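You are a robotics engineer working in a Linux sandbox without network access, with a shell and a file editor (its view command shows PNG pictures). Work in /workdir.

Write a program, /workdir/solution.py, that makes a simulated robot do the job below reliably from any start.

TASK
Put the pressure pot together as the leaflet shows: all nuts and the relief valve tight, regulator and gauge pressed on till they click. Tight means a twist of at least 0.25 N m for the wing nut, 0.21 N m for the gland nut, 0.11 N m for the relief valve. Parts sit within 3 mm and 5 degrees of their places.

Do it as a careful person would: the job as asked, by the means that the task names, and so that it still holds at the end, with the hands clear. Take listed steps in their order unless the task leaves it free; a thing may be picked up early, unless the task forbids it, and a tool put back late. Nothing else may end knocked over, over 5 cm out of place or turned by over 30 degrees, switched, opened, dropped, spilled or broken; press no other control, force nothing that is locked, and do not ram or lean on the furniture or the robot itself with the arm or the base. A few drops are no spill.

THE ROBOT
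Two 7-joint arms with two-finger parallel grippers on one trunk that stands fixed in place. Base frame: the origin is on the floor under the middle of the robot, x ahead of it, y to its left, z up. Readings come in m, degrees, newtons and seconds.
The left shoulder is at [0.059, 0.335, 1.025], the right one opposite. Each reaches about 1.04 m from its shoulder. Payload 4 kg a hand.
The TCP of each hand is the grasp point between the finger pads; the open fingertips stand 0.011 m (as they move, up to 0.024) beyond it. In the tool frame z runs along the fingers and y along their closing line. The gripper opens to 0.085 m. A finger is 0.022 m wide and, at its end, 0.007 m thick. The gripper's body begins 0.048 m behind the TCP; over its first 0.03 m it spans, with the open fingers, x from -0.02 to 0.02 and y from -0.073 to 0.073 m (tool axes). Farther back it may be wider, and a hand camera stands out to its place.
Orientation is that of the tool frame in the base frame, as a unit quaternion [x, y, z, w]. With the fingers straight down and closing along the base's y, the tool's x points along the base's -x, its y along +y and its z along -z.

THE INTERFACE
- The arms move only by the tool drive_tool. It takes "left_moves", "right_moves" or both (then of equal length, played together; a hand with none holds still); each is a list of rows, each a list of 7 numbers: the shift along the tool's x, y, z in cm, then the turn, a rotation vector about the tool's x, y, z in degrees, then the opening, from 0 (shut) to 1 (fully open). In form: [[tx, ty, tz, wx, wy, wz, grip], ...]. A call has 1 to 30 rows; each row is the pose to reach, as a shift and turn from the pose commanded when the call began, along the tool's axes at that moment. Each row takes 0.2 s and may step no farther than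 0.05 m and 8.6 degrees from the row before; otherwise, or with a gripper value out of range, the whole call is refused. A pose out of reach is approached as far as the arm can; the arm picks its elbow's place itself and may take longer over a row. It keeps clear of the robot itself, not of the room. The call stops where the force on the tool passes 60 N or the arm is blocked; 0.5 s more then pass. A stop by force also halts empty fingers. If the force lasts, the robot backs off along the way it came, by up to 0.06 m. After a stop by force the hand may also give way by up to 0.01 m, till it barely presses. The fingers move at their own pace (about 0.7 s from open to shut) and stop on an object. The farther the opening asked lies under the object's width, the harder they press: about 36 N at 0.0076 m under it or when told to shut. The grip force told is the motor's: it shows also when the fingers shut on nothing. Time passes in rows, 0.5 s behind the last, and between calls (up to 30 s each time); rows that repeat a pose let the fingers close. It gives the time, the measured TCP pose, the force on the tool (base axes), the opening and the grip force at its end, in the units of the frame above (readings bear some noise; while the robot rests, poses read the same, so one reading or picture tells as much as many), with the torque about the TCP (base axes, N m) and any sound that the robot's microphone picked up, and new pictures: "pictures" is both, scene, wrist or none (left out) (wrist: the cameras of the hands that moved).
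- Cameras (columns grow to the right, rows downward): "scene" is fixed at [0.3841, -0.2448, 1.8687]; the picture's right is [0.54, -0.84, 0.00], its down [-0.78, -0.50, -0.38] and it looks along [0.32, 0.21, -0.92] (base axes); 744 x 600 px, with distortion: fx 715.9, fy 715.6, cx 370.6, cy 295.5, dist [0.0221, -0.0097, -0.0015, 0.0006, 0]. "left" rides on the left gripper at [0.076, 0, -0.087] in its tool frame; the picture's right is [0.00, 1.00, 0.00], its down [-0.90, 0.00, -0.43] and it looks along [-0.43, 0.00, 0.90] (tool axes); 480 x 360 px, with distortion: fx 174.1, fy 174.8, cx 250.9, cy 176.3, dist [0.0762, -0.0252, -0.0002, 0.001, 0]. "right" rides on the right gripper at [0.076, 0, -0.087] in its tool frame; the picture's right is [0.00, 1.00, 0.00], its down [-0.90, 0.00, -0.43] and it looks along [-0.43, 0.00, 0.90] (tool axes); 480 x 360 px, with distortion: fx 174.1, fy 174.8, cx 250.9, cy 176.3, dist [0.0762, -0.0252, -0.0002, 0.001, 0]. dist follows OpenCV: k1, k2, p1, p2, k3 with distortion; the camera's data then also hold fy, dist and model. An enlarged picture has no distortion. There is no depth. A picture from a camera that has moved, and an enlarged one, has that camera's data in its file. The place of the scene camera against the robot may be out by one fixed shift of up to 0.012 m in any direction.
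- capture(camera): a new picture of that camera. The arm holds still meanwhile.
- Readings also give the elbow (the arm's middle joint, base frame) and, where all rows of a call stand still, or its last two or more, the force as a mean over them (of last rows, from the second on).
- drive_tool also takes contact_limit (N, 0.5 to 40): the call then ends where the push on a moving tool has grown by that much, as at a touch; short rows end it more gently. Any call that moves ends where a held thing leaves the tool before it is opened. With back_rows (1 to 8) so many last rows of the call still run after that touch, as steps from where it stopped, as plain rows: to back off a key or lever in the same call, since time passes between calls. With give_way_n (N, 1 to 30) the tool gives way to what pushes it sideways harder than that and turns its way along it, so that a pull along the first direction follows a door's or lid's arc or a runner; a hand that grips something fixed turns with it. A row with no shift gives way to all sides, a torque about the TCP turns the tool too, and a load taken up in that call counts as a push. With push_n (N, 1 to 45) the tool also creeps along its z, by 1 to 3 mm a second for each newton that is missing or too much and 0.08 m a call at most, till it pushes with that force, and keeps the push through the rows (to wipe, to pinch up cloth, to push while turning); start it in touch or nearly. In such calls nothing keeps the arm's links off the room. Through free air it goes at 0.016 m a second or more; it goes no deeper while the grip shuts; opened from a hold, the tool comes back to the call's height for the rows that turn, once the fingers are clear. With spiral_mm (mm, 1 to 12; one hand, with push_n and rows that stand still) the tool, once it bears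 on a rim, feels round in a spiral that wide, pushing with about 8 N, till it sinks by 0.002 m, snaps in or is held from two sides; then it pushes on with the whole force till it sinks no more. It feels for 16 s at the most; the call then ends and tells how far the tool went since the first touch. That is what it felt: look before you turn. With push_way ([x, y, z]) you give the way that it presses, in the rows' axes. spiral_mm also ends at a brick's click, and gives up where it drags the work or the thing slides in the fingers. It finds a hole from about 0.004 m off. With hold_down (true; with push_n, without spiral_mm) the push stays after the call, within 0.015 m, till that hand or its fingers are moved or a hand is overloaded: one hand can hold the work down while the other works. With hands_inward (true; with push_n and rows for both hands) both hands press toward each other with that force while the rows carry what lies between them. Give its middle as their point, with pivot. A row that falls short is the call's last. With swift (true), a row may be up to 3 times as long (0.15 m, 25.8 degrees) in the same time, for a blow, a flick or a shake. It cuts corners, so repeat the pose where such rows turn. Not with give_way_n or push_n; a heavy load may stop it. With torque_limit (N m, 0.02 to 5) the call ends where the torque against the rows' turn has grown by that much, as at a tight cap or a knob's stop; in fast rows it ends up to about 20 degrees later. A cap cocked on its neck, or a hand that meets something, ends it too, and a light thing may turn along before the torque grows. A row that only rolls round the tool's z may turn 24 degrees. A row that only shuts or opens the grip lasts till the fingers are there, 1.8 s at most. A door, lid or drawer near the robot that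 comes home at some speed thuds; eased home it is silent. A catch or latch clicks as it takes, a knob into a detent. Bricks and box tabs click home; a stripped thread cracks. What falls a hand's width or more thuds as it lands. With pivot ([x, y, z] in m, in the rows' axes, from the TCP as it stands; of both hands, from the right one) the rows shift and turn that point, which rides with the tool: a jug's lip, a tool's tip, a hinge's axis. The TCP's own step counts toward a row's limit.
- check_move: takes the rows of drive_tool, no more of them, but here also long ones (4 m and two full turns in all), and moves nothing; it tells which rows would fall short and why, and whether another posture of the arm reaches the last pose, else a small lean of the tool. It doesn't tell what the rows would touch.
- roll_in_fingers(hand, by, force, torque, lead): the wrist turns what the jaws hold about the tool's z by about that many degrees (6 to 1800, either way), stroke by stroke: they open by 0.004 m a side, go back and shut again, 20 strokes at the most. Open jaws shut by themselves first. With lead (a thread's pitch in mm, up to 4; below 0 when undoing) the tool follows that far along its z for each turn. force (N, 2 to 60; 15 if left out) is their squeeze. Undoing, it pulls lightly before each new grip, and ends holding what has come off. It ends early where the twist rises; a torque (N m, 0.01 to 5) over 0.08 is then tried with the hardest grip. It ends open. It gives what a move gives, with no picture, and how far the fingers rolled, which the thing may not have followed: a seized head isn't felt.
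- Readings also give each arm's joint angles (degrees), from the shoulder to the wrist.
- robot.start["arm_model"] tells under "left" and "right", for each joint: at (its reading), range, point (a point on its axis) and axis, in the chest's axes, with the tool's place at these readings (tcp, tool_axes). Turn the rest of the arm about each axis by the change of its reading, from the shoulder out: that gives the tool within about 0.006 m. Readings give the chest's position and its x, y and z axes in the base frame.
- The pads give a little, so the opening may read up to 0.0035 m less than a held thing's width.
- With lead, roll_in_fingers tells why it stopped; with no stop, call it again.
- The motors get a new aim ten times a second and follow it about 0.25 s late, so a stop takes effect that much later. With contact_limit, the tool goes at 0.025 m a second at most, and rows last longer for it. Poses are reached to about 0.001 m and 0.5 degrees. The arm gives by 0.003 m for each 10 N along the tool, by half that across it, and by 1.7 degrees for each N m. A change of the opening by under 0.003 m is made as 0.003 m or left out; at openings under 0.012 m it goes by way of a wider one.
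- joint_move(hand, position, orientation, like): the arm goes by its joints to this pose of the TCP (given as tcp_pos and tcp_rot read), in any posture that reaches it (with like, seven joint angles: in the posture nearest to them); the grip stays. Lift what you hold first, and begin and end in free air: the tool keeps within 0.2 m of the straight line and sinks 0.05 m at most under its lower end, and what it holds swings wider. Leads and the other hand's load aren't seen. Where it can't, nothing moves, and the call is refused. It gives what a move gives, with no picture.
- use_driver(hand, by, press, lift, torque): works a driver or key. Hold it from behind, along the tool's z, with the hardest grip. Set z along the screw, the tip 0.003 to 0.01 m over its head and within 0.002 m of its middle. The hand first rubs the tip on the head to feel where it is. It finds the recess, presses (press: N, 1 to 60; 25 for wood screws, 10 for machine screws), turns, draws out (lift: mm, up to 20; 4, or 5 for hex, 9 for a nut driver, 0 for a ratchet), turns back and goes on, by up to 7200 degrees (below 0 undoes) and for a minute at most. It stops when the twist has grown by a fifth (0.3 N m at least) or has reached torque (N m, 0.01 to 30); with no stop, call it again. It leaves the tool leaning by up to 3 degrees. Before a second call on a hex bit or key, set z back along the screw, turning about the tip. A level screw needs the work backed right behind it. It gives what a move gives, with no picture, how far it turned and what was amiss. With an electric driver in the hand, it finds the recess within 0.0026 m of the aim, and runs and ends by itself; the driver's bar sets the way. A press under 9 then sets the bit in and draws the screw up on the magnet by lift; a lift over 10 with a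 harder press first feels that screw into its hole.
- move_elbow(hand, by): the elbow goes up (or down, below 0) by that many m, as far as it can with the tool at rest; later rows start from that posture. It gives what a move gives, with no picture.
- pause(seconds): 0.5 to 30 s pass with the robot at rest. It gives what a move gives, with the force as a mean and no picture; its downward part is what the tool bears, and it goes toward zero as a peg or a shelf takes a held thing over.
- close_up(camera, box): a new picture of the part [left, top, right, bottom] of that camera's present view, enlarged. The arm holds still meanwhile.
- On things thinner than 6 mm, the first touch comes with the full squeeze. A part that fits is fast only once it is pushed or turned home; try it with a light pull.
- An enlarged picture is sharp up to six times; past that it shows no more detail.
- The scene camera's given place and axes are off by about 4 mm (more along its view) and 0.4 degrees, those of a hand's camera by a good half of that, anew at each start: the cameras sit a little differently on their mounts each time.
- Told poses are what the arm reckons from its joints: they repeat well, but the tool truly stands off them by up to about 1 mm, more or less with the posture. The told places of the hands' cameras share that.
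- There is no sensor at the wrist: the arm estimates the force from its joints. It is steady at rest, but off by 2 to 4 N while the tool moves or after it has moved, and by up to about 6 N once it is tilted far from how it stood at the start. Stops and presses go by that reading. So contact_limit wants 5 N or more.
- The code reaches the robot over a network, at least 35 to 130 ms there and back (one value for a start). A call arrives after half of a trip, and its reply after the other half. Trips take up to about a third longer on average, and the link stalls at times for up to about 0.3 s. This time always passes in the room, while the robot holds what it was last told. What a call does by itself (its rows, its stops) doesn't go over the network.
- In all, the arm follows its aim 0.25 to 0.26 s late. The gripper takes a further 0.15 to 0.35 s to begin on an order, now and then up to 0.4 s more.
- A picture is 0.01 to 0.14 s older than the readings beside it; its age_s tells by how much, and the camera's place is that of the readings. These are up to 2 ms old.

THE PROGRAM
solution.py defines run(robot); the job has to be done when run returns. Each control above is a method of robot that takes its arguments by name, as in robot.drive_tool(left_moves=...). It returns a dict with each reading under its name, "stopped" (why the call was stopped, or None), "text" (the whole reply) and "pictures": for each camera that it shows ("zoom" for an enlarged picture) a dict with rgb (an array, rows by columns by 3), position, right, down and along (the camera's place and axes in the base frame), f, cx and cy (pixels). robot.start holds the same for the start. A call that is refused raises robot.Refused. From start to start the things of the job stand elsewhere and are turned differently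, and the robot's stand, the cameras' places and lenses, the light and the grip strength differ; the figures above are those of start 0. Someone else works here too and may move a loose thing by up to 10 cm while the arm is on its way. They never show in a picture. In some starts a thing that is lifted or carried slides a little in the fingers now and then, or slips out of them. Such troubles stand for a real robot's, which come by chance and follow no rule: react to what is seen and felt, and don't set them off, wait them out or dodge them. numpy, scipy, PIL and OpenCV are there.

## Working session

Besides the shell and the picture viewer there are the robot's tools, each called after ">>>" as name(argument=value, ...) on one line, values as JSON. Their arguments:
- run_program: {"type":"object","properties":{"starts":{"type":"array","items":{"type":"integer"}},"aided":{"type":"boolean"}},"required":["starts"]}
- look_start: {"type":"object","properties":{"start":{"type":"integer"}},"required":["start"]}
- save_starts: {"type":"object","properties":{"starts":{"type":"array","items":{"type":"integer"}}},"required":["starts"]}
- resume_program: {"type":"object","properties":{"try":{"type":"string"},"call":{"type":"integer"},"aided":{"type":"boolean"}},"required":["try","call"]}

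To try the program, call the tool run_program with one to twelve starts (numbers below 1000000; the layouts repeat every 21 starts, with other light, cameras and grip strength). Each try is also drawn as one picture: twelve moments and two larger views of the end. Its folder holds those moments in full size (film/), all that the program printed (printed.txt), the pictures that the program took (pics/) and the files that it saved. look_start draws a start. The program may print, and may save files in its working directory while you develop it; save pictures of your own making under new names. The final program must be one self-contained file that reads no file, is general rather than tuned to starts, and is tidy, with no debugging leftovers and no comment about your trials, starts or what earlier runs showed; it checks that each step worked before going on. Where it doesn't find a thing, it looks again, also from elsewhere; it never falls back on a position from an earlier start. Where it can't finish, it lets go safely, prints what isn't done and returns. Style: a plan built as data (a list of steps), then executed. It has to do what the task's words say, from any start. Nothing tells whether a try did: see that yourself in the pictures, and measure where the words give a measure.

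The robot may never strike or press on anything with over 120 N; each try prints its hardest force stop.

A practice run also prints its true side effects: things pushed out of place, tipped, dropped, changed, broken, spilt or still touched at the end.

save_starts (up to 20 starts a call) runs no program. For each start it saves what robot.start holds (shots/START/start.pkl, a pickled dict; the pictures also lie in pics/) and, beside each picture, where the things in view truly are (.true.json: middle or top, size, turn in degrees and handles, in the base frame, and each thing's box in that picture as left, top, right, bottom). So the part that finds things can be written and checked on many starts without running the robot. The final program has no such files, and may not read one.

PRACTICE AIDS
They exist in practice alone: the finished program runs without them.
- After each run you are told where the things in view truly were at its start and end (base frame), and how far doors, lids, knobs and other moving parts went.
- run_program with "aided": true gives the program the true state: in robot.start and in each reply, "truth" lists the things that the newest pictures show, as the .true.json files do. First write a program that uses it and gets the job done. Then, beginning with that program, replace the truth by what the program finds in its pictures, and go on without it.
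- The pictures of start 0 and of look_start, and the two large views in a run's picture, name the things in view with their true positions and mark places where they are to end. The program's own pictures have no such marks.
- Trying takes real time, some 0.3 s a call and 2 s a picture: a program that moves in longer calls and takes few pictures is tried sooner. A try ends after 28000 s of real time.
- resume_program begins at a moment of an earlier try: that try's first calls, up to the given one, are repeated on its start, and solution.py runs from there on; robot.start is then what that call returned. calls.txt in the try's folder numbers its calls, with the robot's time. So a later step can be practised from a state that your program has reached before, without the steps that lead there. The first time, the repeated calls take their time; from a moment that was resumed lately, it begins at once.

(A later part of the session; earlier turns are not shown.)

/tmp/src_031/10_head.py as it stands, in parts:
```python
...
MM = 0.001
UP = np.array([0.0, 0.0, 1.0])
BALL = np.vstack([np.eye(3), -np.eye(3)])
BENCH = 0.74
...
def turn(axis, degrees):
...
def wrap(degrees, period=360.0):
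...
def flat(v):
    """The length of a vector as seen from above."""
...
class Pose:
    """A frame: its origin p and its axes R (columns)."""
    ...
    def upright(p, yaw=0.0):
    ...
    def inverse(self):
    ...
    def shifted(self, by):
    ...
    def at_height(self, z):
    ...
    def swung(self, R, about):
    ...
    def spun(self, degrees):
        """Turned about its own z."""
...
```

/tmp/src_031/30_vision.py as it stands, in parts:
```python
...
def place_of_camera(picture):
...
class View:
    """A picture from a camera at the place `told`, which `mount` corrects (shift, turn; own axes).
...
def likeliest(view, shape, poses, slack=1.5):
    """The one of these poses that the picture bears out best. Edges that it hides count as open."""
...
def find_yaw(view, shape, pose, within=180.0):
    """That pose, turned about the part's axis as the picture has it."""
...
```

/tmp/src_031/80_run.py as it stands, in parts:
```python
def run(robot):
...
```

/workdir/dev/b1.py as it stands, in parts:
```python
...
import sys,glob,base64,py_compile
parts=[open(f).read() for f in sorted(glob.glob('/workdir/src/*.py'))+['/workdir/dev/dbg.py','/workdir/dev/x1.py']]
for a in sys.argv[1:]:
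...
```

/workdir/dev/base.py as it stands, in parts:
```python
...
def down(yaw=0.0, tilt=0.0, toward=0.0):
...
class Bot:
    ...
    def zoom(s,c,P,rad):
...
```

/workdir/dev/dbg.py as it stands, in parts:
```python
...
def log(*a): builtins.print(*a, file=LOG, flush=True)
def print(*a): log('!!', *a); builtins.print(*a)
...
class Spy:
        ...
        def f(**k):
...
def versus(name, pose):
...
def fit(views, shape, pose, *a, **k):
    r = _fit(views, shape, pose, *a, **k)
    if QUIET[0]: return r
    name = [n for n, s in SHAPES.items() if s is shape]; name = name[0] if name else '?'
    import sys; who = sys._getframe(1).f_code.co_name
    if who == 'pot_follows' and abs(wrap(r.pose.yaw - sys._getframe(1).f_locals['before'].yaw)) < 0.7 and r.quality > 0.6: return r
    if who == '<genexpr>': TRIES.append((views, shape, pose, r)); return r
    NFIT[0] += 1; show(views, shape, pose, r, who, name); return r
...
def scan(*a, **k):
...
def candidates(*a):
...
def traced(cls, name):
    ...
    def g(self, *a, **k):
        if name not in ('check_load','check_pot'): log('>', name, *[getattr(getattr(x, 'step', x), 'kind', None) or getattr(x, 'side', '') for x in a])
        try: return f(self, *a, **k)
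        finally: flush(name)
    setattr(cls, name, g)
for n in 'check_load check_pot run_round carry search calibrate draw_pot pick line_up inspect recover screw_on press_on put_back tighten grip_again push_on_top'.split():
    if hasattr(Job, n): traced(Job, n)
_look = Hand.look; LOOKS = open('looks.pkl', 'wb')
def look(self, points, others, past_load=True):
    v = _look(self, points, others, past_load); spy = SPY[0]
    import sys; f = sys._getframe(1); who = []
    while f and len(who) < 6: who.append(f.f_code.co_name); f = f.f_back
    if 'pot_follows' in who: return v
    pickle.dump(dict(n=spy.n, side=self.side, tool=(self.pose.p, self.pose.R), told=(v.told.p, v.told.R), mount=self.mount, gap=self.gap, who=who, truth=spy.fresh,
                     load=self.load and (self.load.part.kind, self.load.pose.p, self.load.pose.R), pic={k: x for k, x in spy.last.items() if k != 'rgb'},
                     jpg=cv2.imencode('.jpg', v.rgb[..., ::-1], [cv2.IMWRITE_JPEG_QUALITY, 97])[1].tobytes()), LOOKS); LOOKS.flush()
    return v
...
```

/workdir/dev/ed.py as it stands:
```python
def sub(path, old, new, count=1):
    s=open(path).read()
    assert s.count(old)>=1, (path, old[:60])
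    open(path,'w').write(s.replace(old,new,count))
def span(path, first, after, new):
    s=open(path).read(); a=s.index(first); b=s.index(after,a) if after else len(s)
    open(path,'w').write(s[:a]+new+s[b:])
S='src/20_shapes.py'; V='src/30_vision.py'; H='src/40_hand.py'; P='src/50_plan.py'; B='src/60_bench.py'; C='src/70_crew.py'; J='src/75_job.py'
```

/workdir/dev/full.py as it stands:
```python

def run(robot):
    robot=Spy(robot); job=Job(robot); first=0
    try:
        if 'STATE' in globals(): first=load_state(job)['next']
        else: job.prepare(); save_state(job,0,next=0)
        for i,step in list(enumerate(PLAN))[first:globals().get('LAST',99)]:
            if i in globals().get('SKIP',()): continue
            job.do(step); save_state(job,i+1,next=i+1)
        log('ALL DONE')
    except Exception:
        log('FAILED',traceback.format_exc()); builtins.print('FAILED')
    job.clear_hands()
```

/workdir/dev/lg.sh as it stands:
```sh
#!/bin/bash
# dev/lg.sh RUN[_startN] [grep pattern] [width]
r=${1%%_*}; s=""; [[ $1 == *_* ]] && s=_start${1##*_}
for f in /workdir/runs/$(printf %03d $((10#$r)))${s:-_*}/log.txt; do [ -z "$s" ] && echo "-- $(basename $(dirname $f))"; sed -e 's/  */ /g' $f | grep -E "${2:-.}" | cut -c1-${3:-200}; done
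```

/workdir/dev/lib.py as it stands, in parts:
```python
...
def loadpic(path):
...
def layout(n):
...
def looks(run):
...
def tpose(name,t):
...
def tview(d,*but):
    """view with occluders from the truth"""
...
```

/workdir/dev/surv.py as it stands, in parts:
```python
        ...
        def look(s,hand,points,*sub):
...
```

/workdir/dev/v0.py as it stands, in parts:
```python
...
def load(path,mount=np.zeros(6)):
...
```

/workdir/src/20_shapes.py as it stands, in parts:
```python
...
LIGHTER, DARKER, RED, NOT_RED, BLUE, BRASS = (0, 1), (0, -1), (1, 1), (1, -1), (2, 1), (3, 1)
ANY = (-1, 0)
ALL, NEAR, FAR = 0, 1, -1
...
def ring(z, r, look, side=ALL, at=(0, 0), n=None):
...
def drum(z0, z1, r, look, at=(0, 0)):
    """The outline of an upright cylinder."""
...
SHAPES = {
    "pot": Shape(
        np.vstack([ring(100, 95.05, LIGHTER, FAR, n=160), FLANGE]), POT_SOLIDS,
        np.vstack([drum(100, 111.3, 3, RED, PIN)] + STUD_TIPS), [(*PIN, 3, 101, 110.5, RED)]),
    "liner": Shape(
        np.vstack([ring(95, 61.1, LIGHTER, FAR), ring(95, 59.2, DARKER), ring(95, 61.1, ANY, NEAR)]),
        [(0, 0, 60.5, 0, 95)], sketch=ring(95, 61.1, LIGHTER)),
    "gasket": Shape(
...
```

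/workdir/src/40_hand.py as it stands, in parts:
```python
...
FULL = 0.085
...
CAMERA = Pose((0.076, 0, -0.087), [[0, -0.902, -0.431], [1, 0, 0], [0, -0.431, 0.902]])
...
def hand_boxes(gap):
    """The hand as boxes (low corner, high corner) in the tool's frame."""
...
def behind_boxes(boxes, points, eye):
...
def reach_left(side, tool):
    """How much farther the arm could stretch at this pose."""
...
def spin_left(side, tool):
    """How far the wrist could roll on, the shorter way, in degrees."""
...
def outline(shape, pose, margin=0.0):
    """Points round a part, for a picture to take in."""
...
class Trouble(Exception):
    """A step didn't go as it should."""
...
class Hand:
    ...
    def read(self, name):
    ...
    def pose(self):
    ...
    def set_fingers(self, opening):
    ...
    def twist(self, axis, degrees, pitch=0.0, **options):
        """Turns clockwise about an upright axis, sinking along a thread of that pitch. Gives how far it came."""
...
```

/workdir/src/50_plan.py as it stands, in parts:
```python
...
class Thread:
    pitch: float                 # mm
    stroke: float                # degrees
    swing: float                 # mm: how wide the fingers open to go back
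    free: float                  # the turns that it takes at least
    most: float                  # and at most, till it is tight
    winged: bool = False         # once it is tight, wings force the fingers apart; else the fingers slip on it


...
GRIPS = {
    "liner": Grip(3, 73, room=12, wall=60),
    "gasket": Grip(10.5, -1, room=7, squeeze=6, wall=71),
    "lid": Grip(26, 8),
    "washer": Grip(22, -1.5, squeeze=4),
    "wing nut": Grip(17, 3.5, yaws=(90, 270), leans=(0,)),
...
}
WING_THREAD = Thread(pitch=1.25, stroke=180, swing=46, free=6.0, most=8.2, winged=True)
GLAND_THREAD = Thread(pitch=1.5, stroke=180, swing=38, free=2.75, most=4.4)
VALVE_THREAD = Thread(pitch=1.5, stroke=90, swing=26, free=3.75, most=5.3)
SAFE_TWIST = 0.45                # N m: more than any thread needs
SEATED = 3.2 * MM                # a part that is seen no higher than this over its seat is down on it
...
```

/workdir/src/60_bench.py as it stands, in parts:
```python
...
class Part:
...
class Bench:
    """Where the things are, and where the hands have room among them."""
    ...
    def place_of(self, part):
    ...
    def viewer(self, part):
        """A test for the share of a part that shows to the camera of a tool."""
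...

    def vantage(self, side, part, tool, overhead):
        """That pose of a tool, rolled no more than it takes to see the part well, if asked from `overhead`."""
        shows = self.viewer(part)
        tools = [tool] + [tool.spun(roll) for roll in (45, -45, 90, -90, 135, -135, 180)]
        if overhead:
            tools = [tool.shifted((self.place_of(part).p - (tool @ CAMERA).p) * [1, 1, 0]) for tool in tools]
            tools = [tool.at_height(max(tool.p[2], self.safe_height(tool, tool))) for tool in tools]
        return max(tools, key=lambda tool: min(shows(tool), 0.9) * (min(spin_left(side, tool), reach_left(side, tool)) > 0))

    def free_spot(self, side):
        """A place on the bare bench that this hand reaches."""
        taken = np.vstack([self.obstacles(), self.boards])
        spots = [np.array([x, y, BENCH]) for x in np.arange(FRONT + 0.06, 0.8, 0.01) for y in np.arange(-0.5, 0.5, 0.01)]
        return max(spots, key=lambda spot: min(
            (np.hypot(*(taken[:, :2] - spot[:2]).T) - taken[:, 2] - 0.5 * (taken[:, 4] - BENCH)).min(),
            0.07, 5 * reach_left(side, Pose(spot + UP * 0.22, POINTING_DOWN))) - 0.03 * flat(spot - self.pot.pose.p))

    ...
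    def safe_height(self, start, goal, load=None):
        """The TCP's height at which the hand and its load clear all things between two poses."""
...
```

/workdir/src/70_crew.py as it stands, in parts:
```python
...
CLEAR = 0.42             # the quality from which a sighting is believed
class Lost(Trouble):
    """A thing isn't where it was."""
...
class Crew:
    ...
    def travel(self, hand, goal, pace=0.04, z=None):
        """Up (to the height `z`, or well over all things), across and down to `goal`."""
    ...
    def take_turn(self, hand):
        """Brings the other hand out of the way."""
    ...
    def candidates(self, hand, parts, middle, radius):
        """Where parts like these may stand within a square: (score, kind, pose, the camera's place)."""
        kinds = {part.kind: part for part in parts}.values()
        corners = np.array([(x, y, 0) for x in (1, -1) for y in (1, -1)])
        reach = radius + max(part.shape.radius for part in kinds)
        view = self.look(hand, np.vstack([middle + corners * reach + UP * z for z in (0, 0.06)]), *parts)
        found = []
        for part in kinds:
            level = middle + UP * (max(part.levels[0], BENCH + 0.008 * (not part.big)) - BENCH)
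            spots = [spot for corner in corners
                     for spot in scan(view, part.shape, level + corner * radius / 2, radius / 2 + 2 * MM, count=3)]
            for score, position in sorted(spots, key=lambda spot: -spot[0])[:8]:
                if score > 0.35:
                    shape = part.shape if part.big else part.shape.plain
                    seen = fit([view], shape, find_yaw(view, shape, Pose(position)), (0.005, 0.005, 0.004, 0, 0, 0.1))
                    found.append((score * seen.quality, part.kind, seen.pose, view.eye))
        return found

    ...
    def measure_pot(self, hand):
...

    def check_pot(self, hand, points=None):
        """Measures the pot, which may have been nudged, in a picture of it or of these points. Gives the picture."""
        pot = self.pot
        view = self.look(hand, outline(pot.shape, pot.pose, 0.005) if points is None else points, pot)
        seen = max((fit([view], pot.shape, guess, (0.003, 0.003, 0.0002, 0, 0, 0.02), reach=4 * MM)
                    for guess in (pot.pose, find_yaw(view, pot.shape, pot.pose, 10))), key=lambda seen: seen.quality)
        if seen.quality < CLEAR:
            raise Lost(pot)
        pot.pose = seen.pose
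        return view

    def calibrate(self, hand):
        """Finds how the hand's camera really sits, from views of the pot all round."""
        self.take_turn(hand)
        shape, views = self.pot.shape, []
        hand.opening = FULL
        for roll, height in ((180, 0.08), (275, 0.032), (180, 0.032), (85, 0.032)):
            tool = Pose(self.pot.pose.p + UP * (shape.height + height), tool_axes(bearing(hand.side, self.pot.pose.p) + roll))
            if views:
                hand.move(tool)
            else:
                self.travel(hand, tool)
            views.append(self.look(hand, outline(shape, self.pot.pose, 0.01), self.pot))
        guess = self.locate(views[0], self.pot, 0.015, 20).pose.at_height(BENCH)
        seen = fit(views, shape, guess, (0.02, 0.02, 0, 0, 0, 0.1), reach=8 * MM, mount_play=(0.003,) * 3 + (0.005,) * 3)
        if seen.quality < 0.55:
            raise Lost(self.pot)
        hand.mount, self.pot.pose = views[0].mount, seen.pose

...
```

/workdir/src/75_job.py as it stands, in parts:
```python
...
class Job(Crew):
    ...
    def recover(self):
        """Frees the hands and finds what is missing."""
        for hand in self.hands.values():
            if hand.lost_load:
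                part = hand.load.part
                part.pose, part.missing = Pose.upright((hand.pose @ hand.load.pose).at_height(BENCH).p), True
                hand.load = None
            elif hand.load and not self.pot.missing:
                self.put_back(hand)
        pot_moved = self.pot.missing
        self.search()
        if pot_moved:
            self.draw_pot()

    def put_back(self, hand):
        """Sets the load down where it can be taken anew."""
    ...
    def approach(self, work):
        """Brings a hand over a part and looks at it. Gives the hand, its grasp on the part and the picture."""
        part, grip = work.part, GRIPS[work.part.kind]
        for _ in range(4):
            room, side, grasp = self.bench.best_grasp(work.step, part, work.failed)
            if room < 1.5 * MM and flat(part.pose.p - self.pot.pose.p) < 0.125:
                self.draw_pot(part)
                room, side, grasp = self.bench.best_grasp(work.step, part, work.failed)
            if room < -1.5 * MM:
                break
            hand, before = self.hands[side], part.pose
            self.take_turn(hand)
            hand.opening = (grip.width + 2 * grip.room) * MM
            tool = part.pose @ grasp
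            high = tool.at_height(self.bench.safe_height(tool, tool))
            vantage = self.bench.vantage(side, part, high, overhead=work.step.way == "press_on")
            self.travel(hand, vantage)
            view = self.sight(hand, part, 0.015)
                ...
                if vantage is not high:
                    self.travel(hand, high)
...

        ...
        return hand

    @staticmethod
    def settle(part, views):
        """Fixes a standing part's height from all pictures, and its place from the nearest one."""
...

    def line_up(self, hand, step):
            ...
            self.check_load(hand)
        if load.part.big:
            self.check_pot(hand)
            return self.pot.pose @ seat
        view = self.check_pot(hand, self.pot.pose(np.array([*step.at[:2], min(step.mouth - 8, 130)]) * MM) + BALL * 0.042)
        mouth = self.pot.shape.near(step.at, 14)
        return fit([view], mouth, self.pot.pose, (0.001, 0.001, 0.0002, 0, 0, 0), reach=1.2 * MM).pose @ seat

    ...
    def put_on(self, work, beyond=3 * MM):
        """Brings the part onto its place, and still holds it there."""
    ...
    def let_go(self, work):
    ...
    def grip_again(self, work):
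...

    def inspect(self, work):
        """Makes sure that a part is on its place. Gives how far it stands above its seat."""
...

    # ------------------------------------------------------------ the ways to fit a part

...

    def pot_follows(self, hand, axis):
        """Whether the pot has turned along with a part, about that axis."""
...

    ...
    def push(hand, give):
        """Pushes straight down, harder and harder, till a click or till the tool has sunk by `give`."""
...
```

```bash
cd /workdir && cp -r src /tmp/src_032 && cat > /tmp/e1.py <<'EOF'
exec(open('dev/ed.py').read())
span(C,'    def check_pot(self','    def calibrate(self','''    def check_pot(self, hand, swing=0):
        """Measures the pot anew: it may have been nudged, and turned by up to `swing` degrees."""
        shape, play = self.pot.shape, (0.003, 0.003, 0.0002, 0, 0)
        view = self.look(hand, outline(shape, self.pot.pose, 0.005), self.pot)
        rim = fit([view], shape.plain, self.pot.pose, (*play, 0), reach=5 * MM)
        seen = fit([view], shape, find_yaw(view, shape, rim.pose, swing), (*play, 0.02), reach=2.5 * MM)
        if seen.quality < CLEAR:
            raise Lost(self.pot)
        self.pot.pose = seen.pose

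''')
span(J,'        if load.part.big:\n            self.check_pot(hand)','        mouth = self.pot.shape.near','''        self.check_pot(hand)
        if load.part.big:
            return self.pot.pose @ seat
        view = self.look(hand, self.pot.pose(np.array([*step.at[:2], min(step.mouth - 8, 130)]) * MM) + BALL * 0.03, self.pot)
''')
span(B,'    def vantage(self','    def free_spot','''    def vantages(self, side, part, tool, overhead):
        """That pose of a tool at several rolls, those first that show the part best, if asked from `overhead`."""
        shows = self.viewer(part)
        tools = [tool] + [tool.spun(roll) for roll in (45, -45, 90, -90, 135, -135, 180)]
        if overhead:
            tools = [tool.shifted((self.place_of(part).p - (tool @ CAMERA).p) * [1, 1, 0]) for tool in tools]
            tools = [tool.at_height(max(tool.p[2], self.safe_height(tool, tool))) for tool in tools]
        return sorted(tools, key=lambda tool: -min(shows(tool), 0.9) * (min(spin_left(side, tool), reach_left(side, tool)) > 0))

''')
sub(J,'self.bench.vantage(side, part, high, overhead=work.step.way == "press_on")','self.bench.vantages(side, part, high, overhead=work.step.way == "press_on")[0]')
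sub(J,'if room < 1.5 * MM and flat(part.pose.p - self.pot.pose.p) < 0.125:','if room < -1.5 * MM or room < 1.5 * MM and flat(part.pose.p - self.pot.pose.p) < 0.125:')
span(J,'    def inspect(self','    # ------------------------------------------------------------ the ways','''    def sight_seated(self, hand, part, swing):
        """The part where it should sit, turned by up to `swing` degrees and perhaps not quite down."""
        shape, goal = part.shape, self.bench.place_of(part)
        view = self.look(hand, outline(shape, goal, 0.015), part)
        goal = find_yaw(view, shape, goal, swing)
        play = 0.001 if part.big else 0.0002
        return max((fit([view], shape, goal.shifted(UP * rise * MM), (play, play, 0.003, 0.02, 0.02, 0.1))
                    for rise in (0, 2.5, 5, 8)), key=lambda seen: seen.quality)

    def inspect(self, work):
        """Makes sure, from several sides if need be, that a part is on its place. Gives how far it stands above its seat."""
        hand, step, part = work.hand, work.step, work.part
        tool, loose = self.pot.pose @ work.grasp, step.way == "press_on" and not work.fast
        top = self.bench.place_of(part).p[2] + part.shape.height + (0.09 if part.big else 0.035)
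        tool = tool.at_height(max(top, self.bench.safe_height(tool, tool)))
        self.take_turn(hand)
        for vantage in [tool] * (not loose) + self.bench.vantages(hand.side, part, tool, overhead=True)[:3:2]:
            self.travel(hand, vantage)
            if step.kind != "lid":
                self.check_pot(hand, 10)
                part.seat = Pose(np.array(step.at) * MM, part.seat.R)
            goal, seen = self.bench.place_of(part), self.sight_seated(hand, part, 180 if step.thread else 45 * loose)
            if seen.quality > CLEAR and flat(seen.pose.p - goal.p) < 2.2 * MM and seen.pose.tilt < 4:
                part.seat = self.pot.pose.inverse() @ Pose.upright(goal.p, seen.pose.yaw)
                return seen.pose.p[2] - goal.p[2]
        part.pose, part.seat = seen.pose, None
        raise Lost(part)

''')
span(J,'    def pot_follows(self','    @staticmethod\n    def push(','''    def pot_follows(self, hand, axis, degrees):
        """Whether the pot has followed a part's turn by so many degrees about that axis."""
        before, shape = self.pot.pose, self.pot.shape
        view = self.look(hand, outline(shape, before, 0.03), self.pot)
        give = (hand.pose.p - hand.aim.p) * [1, 1, 0]
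        guess = likeliest(view, shape, [before.swung(turn(UP, -angle), axis).shifted(share * give)
                                        for angle in np.arange(0, min(degrees, 40) + 5, 0.7) for share in (0, 1)])
        seen = fit([view], shape, guess, (0.002, 0.002, 0.0002, 0, 0, 0.02), reach=3 * MM)
        unturned = fit([view], shape, before, (0.002, 0.002, 0.0002, 0, 0, 0), reach=3 * MM)
        if seen.quality < max(CLEAR, unturned.quality + 0.04) or wrap(before.yaw - seen.pose.yaw) < 2.5:
            return False
        self.pot.pose = seen.pose
        return True

    def tighten(self, work, free, most):
        """Turns a part down in strokes, lets go and inspects it. After `free` turns it goes on in short steps till
        the pot turns along or the wings force the fingers apart, or, slipping on a round part, for `most` turns."""
        hand, thread, gap = work.hand, work.step.thread, work.hand.gap
        axis, yaw = self.bench.place_of(work.part).p, self.pot.pose.yaw
        free, most, gone, followed = 360 * free, 360 * most, 0.0, False
        try:
            while gone < most and not (work.fast or followed):
                if work.stroke < 3:
                    hand.set_fingers(thread.swing * MM)
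                    hand.twist(axis, -thread.stroke)
                    hand.set_fingers(0)
                    work.stroke += thread.stroke
                    if hand.gap < (GRIPS[work.step.kind].width - 3.5) * MM:
                        raise Trouble(f"the fingers didn't close on the {work.step.kind}")
                running = gone < free - 1
                asked = min(work.stroke, free - gone if running else thread.step)
                gap = min(gap, hand.gap)
                angle = hand.twist(axis, asked, thread.pitch * MM, **({"torque_limit": SAFE_TWIST} if running else {}))
                gone, work.stroke, free = gone + max(angle, 5), work.stroke - angle, free if angle == asked else 0
                if gone > free + 1:
                    work.fast, followed = thread.winged and hand.gap > gap + 1 * MM, self.pot_follows(hand, axis, angle)
            work.fast = work.fast or not (thread.winged or followed)
        finally:
            self.let_go(work)
        height = self.inspect(work)
        work.fast = work.fast or wrap(yaw - self.pot.pose.yaw) > 2
        return height

    def screw_on(self, work):
        thread = work.step.thread
        if work.part.seat:
            height = self.inspect(work)
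        else:
            self.put_on(work)
            work.stroke = thread.stroke
            height = self.tighten(work, thread.free, thread.most)
        for _ in range(2):
            if work.fast and height < SEATED:
                break
            lag = wrap(work.part.seat.yaw + 90 - work.grasp.yaw, 180) * thread.winged
            work.grasp, work.stroke, work.fast = work.grasp.swung(turn(UP, lag), work.part.seat.p), work.stroke + lag, False
            self.grip_again(work)
            height = self.tighten(work, 0, max(height, 0) / MM / thread.pitch + 2)
        if not (work.fast and height < SEATED):
            raise Trouble(f"the {work.step.kind} doesn't come tight")

''')
sub(P,'''    swing: float                 # mm: how wide''','''    step: float                  # degrees between two looks, near the end
    swing: float                 # mm: how wide''')
sub(P,'stroke=180, swing=46','stroke=180, step=15, swing=46')
sub(P,'stroke=180, swing=38','stroke=180, step=20, swing=38')
sub(P,'stroke=90, swing=26','stroke=90, step=30, swing=26')
EOF
python3 /tmp/e1.py && dev/lg.sh 032_127 'tighten|pot_follows|inspect|Mz' 170 | awk '/tighten/{c++} c==2' | tail -50; ls runs/032_start127 | head -5; ls runs/032_start127/pics | tail -4
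```

```text
 #593 t892 r n23 tor=0.45 (523.4 57.2 884.4) yaw126.0 ln0.3 F -1 -1 -0 Mz 0.14 gap16.9/35 q63,-103 
 #594 t894 r n1 (523.3 57.1 885.1) yaw126.0 ln0.3 F -1 0 -1 Mz 0.06 gap45.7/0 q63,-103 
 #595 t899 r n23 (522.9 56.2 885.6) yaw-54.0 ln0.5 F 0 -0 1 Mz 0.05 gap45.7/0 q63,60 
 #596 t901 r n1 (523.2 56.6 886.0) yaw-54.0 ln0.3 F -0 2 2 Mz -0.03 gap16.9/36 q63,60 
 #597 t907 r n23 tor=0.45 (523.7 56.7 885.1) yaw126.0 ln0.3 F -1 -1 3 Mz 0.00 gap16.9/36 q63,-103 
 #598 t908 r n1 (523.5 56.7 884.2) yaw126.0 ln0.3 F -1 1 1 Mz 0.04 gap45.7/0 q63,-103 
 #599 t914 r n23 (523.0 55.6 884.7) yaw-53.9 ln0.3 F -0 0 0 Mz 0.13 gap45.7/0 q63,59 
 #600 t915 r n1 (523.2 56.1 884.5) yaw-53.9 ln0.5 F 0 2 1 Mz 0.18 gap16.9/36 q63,59 
 #601 t920 r n23 tor=0.45 (523.4 56.6 883.6) yaw125.9 ln0.3 F -0 -1 0 Mz 0.15 gap16.6/35 q63,-103 
 #602 t921 r n1 (523.5 56.7 883.8) yaw125.9 ln0.3 F -0 -0 0 Mz 0.15 gap46.8/0 q63,-103 
 #603 t926 r n23 (522.9 55.5 883.0) yaw-54.0 ln0.3 F -1 0 1 Mz 0.16 gap46.4/0 q63,59 
 #604 t928 r n1 (523.2 55.6 883.1) yaw-54.0 ln0.3 F 0 0 1 Mz 0.12 gap16.6/36 q63,59 
 #605 t934 r n23 tor=0.45 (523.2 57.0 882.6) yaw126.3 ln0.3 F -1 0 0 Mz 0.19 gap16.6/36 q63,-103 
 #606 t935 r n1 (523.2 56.9 882.7) yaw126.3 ln0.3 F -1 0 0 Mz 0.17 gap46.4/0 q63,-103 
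 #607 t940 r n23 (522.9 55.6 883.0) yaw-53.7 ln0.5 F -1 -0 0 Mz 0.19 gap46.4/0 q63,59 
 #608 t942 r n1 (522.9 55.7 883.3) yaw-53.7 ln0.5 F -1 0 0 Mz 0.19 gap16.6/36 q63,59 
 #609 t947 r n23 tor=0.45 (523.3 56.6 882.5) yaw126.3 ln0.3 F -1 -0 0 Mz 0.09 gap16.6/36 q63,-103 
 #610 t948 r n1 (523.3 56.6 882.6) yaw126.0 ln0.3 F -1 -0 -0 Mz 0.04 gap46.4/0 q63,-103 
 #611 t954 r n23 (523.8 55.7 882.3) yaw-53.6 ln0.3 F -1 0 0 Mz 0.31 gap46.4/0 q63,59 
 #612 t956 r n1 (523.4 55.8 881.9) yaw-53.9 ln0.2 F -0 -1 1 Mz 0.35 gap16.6/36 q63,59 
 #613 t961 r n23 tor=0.45 (523.0 57.0 881.1) yaw126.3 ln0.3 F -1 0 1 Mz 0.23 gap16.9/36 q63,-103 
 #614 t963 r n1 (523.0 57.0 882.1) yaw126.3 ln0.3 F -2 1 0 Mz 0.28 gap46.8/0 q63,-103 
 #615 t968 r n23 (523.2 55.9 881.2) yaw-53.8 ln0.1 F -2 -0 1 Mz 0.13 gap46.8/0 q63,59 
 #616 t970 r n1 (523.3 55.9 882.2) yaw-53.9 ln0.1 F -0 0 0 Mz 0.12 gap16.9/36 q63,59 
 #617 t971 r n3 (523.2 56.1 882.1) yaw-73.6 ln0.0 F -0 1 0 Mz 0.27 gap16.9/36 q63,41 
 #620 t974 r n3 (523.2 56.3 882.0) yaw-93.2 ln0.2 F -2 1 0 Mz 0.51 gap16.9/36 q63,23 
 #623 t977 r n3 (524.8 56.6 881.8) yaw-113.1 ln0.1 F 3 1 1 Mz 0.86 gap17.3/36 q63,5 
 fit137 pot_follows closed pot (568.8 -11.5 740.2) yaw 3.2 tilt 0.0 q0.69 d-1.1+1.0-0.1 TRUE+0.2-1.5-0.2 y-1 t0
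 #626 t981 r n1 (524.8 56.6 881.8) yaw-113.4 ln0.2 F -1 -0 1 Mz 0.21 gap46.1/0 q63,4 
> inspect wing nut
 #627 t982 r n2 (522.8 56.5 925.7) yaw-113.9 ln0.2 F -0 -0 -0 Mz 0.18 gap46.1/0 q59,6 
 #628 t983 r n1 (523.0 56.4 925.6) yaw-113.9 ln0.2 F -1 -0 0 Mz 0.19 gap46.1/0 q59,6 
 fit139 inspect wing nut (525.2 57.4 855.4) yaw -173.1 tilt 0.8 q0.79 d+0.2-0.1+1.7 TRUE-0.2-0.4-1.4 y+0 t0
 #632 t988 r n13 (635.9 -335.0 926.0) yaw-90.2 ln0.2 F -1 -0 1 Mz 0.25 gap27.4/0 q66,64 
 #633 t990 r n5 (635.6 -334.5 833.1) yaw-90.2 ln0.1 F -0 -0 2 Mz 0.23 gap27.4/0 q73,60 
 #636 t996 r n21 (635.1 -334.0 833.1) yaw116.1 ln0.2 F -1 -0 2 Mz 0.13 gap27.4/0 q74,-74 
 #637 t997 r n3 (634.5 -335.0 833.3) yaw100.4 ln0.1 F -1 1 -0 Mz 0.14 gap27.4/0 q75,-87 
 #640 t1000 r n1 (634.7 -335.3 801.0) yaw100.9 ln0.1 F -1 1 1 Mz 0.16 gap27.4/0 q76,-88 
 #643 t1003 r n1 con=7 (634.8 -334.6 776.7) yaw100.9 ln0.1 F -1 -0 0 Mz 0.24 gap27.4/0 q77,-88 
 #644 t1004 r n1 (634.7 -334.5 776.7) yaw100.9 ln0.1 F -1 -0 0 Mz 0.24 gap16.9/36 q77,-88 
 #647 t1006 r n2 (635.0 -334.2 791.8) yaw100.9 ln0.1 F -1 -1 -0 Mz 0.13 gap16.9/36 q76,-88 
 #648 t1007 r n1 (634.3 -334.4 803.0) yaw100.9 ln0.1 F -1 0 0 Mz -0.13 gap16.9/36 q76,-88 
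 #649 t1012 r n21 (669.3 -157.9 802.1) yaw-104.0 ln0.1 F -2 -1 1 Mz 0.21 gap16.9/35 q59,37 
 #650 t1014 r n7 (679.3 -105.3 803.2) yaw-57.2 ln0.1 F -1 -1 0 Mz 0.12 gap16.9/36 q50,81 
 #651 t1016 r n7 (679.2 -104.9 926.1) yaw-57.2 ln0.1 F -1 -1 -0 Mz 0.03 gap16.9/35 q39,86 
 #652 t1018 r n7 (544.8 -108.2 926.2) yaw-57.2 ln0.1 F -1 -0 0 Mz 0.05 gap16.9/36 q77,67 
 #656 t1020 r n2 (531.1 -88.0 906.6) yaw-56.5 ln0.1 F -1 1 -0 Mz 0.04 gap16.9/36 q80,64 
 #657 t1021 r n1 (530.8 -87.2 896.2) yaw-56.5 ln0.2 F -1 -1 0 Mz 0.12 gap16.9/36 q80,63 
 #658 t1022 r n1 con=7 (531.3 -87.5 890.1) yaw-56.5 ln0.2 F -2 -1 4 Mz 0.10 gap16.9/35 q81,63 
 #659 t1023 r n1 (531.3 -87.5 890.2) yaw-56.5 ln0.2 F -1 -0 1 Mz 0.09 gap16.9/36 q81,63 
calls.txt
film
film.png
fit001_0.jpg
fit002_0.jpg
994_zoom.json
994_zoom.png
998_zoom.json
998_zoom.png
```

```bash
cd /workdir && cat > /tmp/e2.py <<'EOF'
exec(open('dev/ed.py').read())
D='dev/dbg.py'
sub(D,"""    if who == 'pot_follows' and abs(wrap(r.pose.yaw - sys._getframe(1).f_locals['before'].yaw)) < 0.7 and r.quality > 0.6: return r
""","""    if who == 'check_pot' and name == '?': return r
    if who == 'pot_follows':
        L = sys._getframe(1).f_locals
        if 'seen' not in L: return r
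        log('  follows q%.2f/%.2f turn %.1f' % (L['seen'].quality, r.quality, wrap(L['before'].yaw - L['seen'].pose.yaw)), 'd%+.1f%+.1f' % tuple((L['seen'].pose.p - L['before'].p)[:2] * 1000), versus(name, L['seen'].pose))
        return r
""")
sub(D,"    if 'pot_follows' in who: return v\n","")
sub(D,"who=who, truth=spy.fresh,","who=who, truth=spy.fresh, pot=JOB and (JOB[0].pot.pose.p, JOB[0].pot.pose.R), aim=(self.aim.p, self.aim.R),")
sub(D,"_look = Hand.look;","JOB = []\n_look = Hand.look;")
sub(D,"'check_load check_pot run_round","'check_load check_pot sight_seated run_round")
sub(D,"('check_load','check_pot')","('check_load','check_pot','sight_seated')")
sub('dev/full.py',"job=Job(robot); first=0","job=Job(robot); JOB.append(job); first=0")
EOF
python3 /tmp/e2.py; cat dev/x1.py
cat > /tmp/e3.py <<'EOF'
exec(open('dev/ed.py').read())
sub(C,"shape = part.shape if part.big else part.shape.plain","shape = part.shape if part.big or part.shape.period < 360 else part.shape.plain")
EOF
python3 /tmp/e3.py; time python3 dev/surv.py 032_start12[489] 031_start108 028_start108 032_start13 
```

```text
def tp(p): return None if p is None else (p.p.tolist(),p.R.tolist())
def fp(t): return None if t is None else Pose(*t)
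def save_state(job,key,**extra):
    b=job.bench
    st=dict(pot=(b.pot.kind,tp(b.pot.pose)),parts=[(p.kind,tp(p.pose),tp(p.seat),tp(p.home)) for p in b.parts],stands=b.stands.tolist(),boards=b.boards.tolist(),
            hands=[((h.mount.tolist(),tp(h.camera)),h.opening,tp(h.aim),h.landings,h.load and (b.parts.index(h.load.part),tp(h.load.pose),h.load.gap,h.load.quality)) for h in job.hands.values()],extra=extra)
    pickle.dump(st,open('state_%s.pkl'%key,'wb'),2); log('=== state',key,'after call',SPY[0].n)
def load_state(job):
    st=pickle.loads(STATE); b=job.bench; b.pot.kind=st['pot'][0]; b.pot.pose=fp(st['pot'][1]); b.pot.missing=False; b.parts=[Part(k,fp(a),False,fp(h[0] if h else a),fp(c)) for k,a,c,*h in st['parts']]; b.stands=np.array(st['stands']); b.boards=np.array(st.get('boards',b.boards))
    for h,(m,o,a,l,ld) in zip(job.hands.values(),st['hands']): h.mount,h.camera,h.opening,h.aim,h.landings,h.load=*((np.array(m[0]),fp(m[1])) if len(m)==2 else (np.array(m),CAMERA)),o,fp(a),l,ld and Load(b.parts[ld[0]],fp(ld[1]),ld[2],ld[-1])
    return st['extra']
def tlog(*names):
    for n in names: log('   TRUE',n,[(t['centre'],t['yaw'],t['tilt'],t['foot_top_z']) for t in SPY[0].truth.get(TN[n],[])])
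   124 pot 73/ 0  line 55/39  gask 88/ 0  lid 87/12  wash 78/63  wing 77/67  tube 58/28  glan 80/ 0  valv 56/16  gaug 61/14  regu 71/12  24s
   128 pot 58/ 0  line 39/36  gask 83/ 0  lid 87/10  wash 78/55  wing 73/63  tube 57/32  glan 85/13  valv 81/35  gaug 92/21  regu 91/24  28s
   129 pot 68/ 0  line 36/40! gask 88/ 0  lid 87/ 0  wash 72/67  wing 82/69  tube 64/29  glan 83/ 0  valv 63/24  gaug 86/17  regu 77/13  27s
   108 pot 69/ 0  line 39/39! gask 89/ 0  lid 91/ 0  wash 75/69  wing 88/63  tube 61/31  glan 83/ 0  valv 72/21  gaug 88/17  regu 75/14  26s
   130 pot 80/ 0  line 53/41  gask 90/ 0  lid 90/ 8  wash 76/66  wing 84/66  tube 64/28  glan 83/ 0  valv 72/23  gaug 90/28  regu 75/12  29s
   131 pot 80/ 0  line 74/45  gask 91/ 0  lid 85/ 8  wash 80/54  wing 83/61  tube 54/30  glan 78/ 0  valv 65/29  gaug 57/ 0  regu 81/17  26s
real	1m21.144s
user	2m26.419s
sys	0m11.118s
```

```bash
cd /workdir && cat > /tmp/l1.py <<'EOF'
exec(open('/workdir/dev/lib.py').read())
from multiprocessing import Pool
runs=[r for a in ('028','031','032') for r in sorted(glob.glob('/workdir/runs/%s*'%a))]
VAR={'old':ring(95,61.1,LIGHTER),
 'bottom':np.vstack([ring(95,61.1,LIGHTER),ring(0.5,60.5,LIGHTER,NEAR)]),
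 'bot+any':np.vstack([ring(95,61.1,LIGHTER,FAR),ring(95,60.5,ANY,NEAR),ring(0.5,60.5,LIGHTER,NEAR)]),
 'any':np.vstack([ring(95,60.5,ANY),ring(0.5,60.5,LIGHTER,NEAR)]),
 'drum':drum(0.5,95,60.9,LIGHTER),
 'drumany':drum(0.5,95,60.9,ANY)}
def one(run):
    n=int(run.split('start')[-1]); T=layout(n)['liner'][0]
    pics=[f[:-4] for f in sorted(glob.glob(run+'/pics/*zoom.png'))][:10]
    class C(Crew):
        def __init__(s): s.bench=Bench(); s.pot=s.bench.pot
        def look(s,hand,points,*sub): return s.v
    c=C(); views=[]
    for k in (0,5):
        p=loadpic(pics[k]); cam=place_of_camera(p); back=(cam@CAMERA.inverse()).inverse()
        boxes=hand_boxes(FULL)[:10]+np.array([-1,1])[:,None]*1.2*MM
        views.append(View(p,cam,np.zeros(6),lambda a,e,back=back: behind_boxes(boxes,back(a),back(e))))
    out=[]
    for name,sk in VAR.items():
        SHAPES['liner'].sketch=sk; f=[]
        for v,way in zip(views,(1,-1)):
            c.v=v; f+=c.candidates(None,[Part('liner')],np.array([0.75,way*0.24,BENCH]),0.29)
        true=max([x[0] for x in f if flat(x[2].p-T.p)<0.016]+[0]); false=max([x[0] for x in f if flat(x[2].p-T.p)>0.016]+[0])
        out.append((true,false))
    return n,out
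with Pool(2) as p: R=p.map(one,runs)
print(list(VAR))
for n,o in R: print(n,' '.join('%2.0f/%2.0f'%(a*100,b*100) for a,b in o))
A=np.array([o for n,o in R]); print('min true',A[...,0].min(0),'max false',A[...,1].max(0),'min margin',(A[...,0]-A[...,1]).min(0))
EOF
time python3 /tmp/l1.py
```

```text
['old', 'bottom', 'bot+any', 'any', 'drum', 'drumany']
100 78/42 61/30 60/30 62/33 56/25 68/29
101 75/44 41/31 71/31 70/42 80/26 79/48
102 75/44 56/31 77/31 78/32 82/24 81/29
103 79/45 63/34 67/34 68/36 70/29 70/30
104 78/38 56/25 69/26 68/29 71/17 72/27
105 53/35 47/24 51/24 51/29 56/17 55/35
106 71/43 60/31 69/31 69/33 77/31 76/30
107 77/45 63/31 68/31 70/32 71/24 71/31
108 39/39 45/28 55/27 54/31 59/23 56/29
109 58/43 52/31 50/31 52/33 54/26 52/29
110 77/44 54/32 61/31 69/33 56/26 72/32
111 70/44 63/32 76/31 76/33 81/27 80/30
114 57/44 49/32 50/32 49/34 54/27 52/30
115 74/42 60/30 70/30 70/32 76/25 75/29
116 86/47 59/34 76/33 78/34 74/29 74/31
117 58/37 50/27 48/26 52/29 50/14 60/27
118 76/41 64/29 68/29 68/32 74/23 73/30
119 82/42 53/30 60/30 65/34 51/24 61/34
120 78/41 63/30 76/30 76/33 81/25 80/28
121 71/40 60/29 69/29 70/33 72/23 73/30
122 79/44 51/31 69/31 69/33 77/26 77/41
123 73/43 60/31 68/31 68/33 74/26 74/28
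124 55/39 51/27 53/27 52/30 58/21 58/26
125 78/41 58/27 69/27 69/30 78/19 77/29
126 81/44 65/29 80/29 80/31 83/23 82/29
127 72/45 51/33 69/33 70/34 77/28 76/31
128 39/36 46/24 58/24 59/29 63/19 63/50
129 36/40 39/28 37/28 36/31 42/23 39/26
130 53/41 52/30 56/30 55/32 61/25 59/27
131 74/45 54/32 54/32 67/34 51/27 68/34
min true [0.3592 0.3875 0.3735 0.3564 0.4152 0.3863] max false [0.4715 0.3365 0.3382 0.4151 0.3081 0.5017] min margin [-0.0399  0.0943  0.0913  0.0464  0.1839  0.1302]
real	1m22.779s
user	2m6.769s
sys	0m24.018s
```

```bash
cd /workdir && cat > /tmp/e3.py <<'EOF'
exec(open('dev/ed.py').read())
sub(S,"sketch=ring(95, 61.1, LIGHTER))","sketch=drum(0.5, 95, 60.9, LIGHTER))")
EOF
python3 /tmp/e3.py; cat > /tmp/l2.py <<'EOF'
exec(open('/workdir/dev/lib.py').read())
for d in looks('032*'):
    if d['who'][1:3]==['sight','approach'] or d['who'][1:3]==['sight','pick']:
        t=d['truth'].get('pot liner')
        if not t or d['n']>75: continue
        T=tpose('liner',t[0]); v=tview(d,'liner')
        if T.p[2]>0.742 or not v.shows(T.p[None]+UP*0.09)[0]: continue
        s,p=scan(v,SHAPES['liner'],T.p+[0.004,-0.003,0],0.015)[0]
        print(d['run'],d['n'],d['who'][2],'%.2f'%s,np.round((p-T.p)*1000,1)[:2])
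EOF
python3 /tmp/l2.py | head -40
```

```text
032_start120 64 approach 0.72 [-0. -3.]
032_start120 67 pick 0.64 [-0. -3.]
032_start121 66 approach 0.66 [-1.  1.]
032_start121 69 pick 0.62 [-2.  2.]
032_start122 66 approach 0.88 [-1.  0.]
032_start122 69 pick 0.97 [-0.  0.]
032_start123 64 approach 0.60 [-1.  2.]
032_start123 67 pick 0.63 [-1.  2.]
032_start125 64 approach 0.69 [-1. -3.]
032_start125 70 approach 0.67 [-0.  2.]
032_start125 73 pick 0.62 [-2.  3.]
032_start126 64 approach 0.68 [-0. -2.]
032_start126 67 pick 0.56 [-0. -2.]
032_start127 64 approach 0.79 [-0. -2.]
032_start127 67 pick 0.79 [-0. -2.]
032_start130 64 approach 0.64 [-1.  2.]
032_start130 67 pick 0.72 [-1.  1.]
032_start131 66 approach 0.72 [-0.  2.]
032_start131 69 pick 0.68 [-0.  2.]
```

```bash
cd /workdir && cat > /tmp/e3.py <<'EOF'
exec(open('dev/ed.py').read())
sub(J,"""            elif hand.load and not self.pot.missing:
                self.put_back(hand)
""","""            elif hand.load and not self.pot.missing:
                self.put_back(hand)
                self.measure_pot(hand)
""")
EOF
python3 /tmp/e3.py; python3 dev/b1.py dev/full.py
```

```text
(no output)
```

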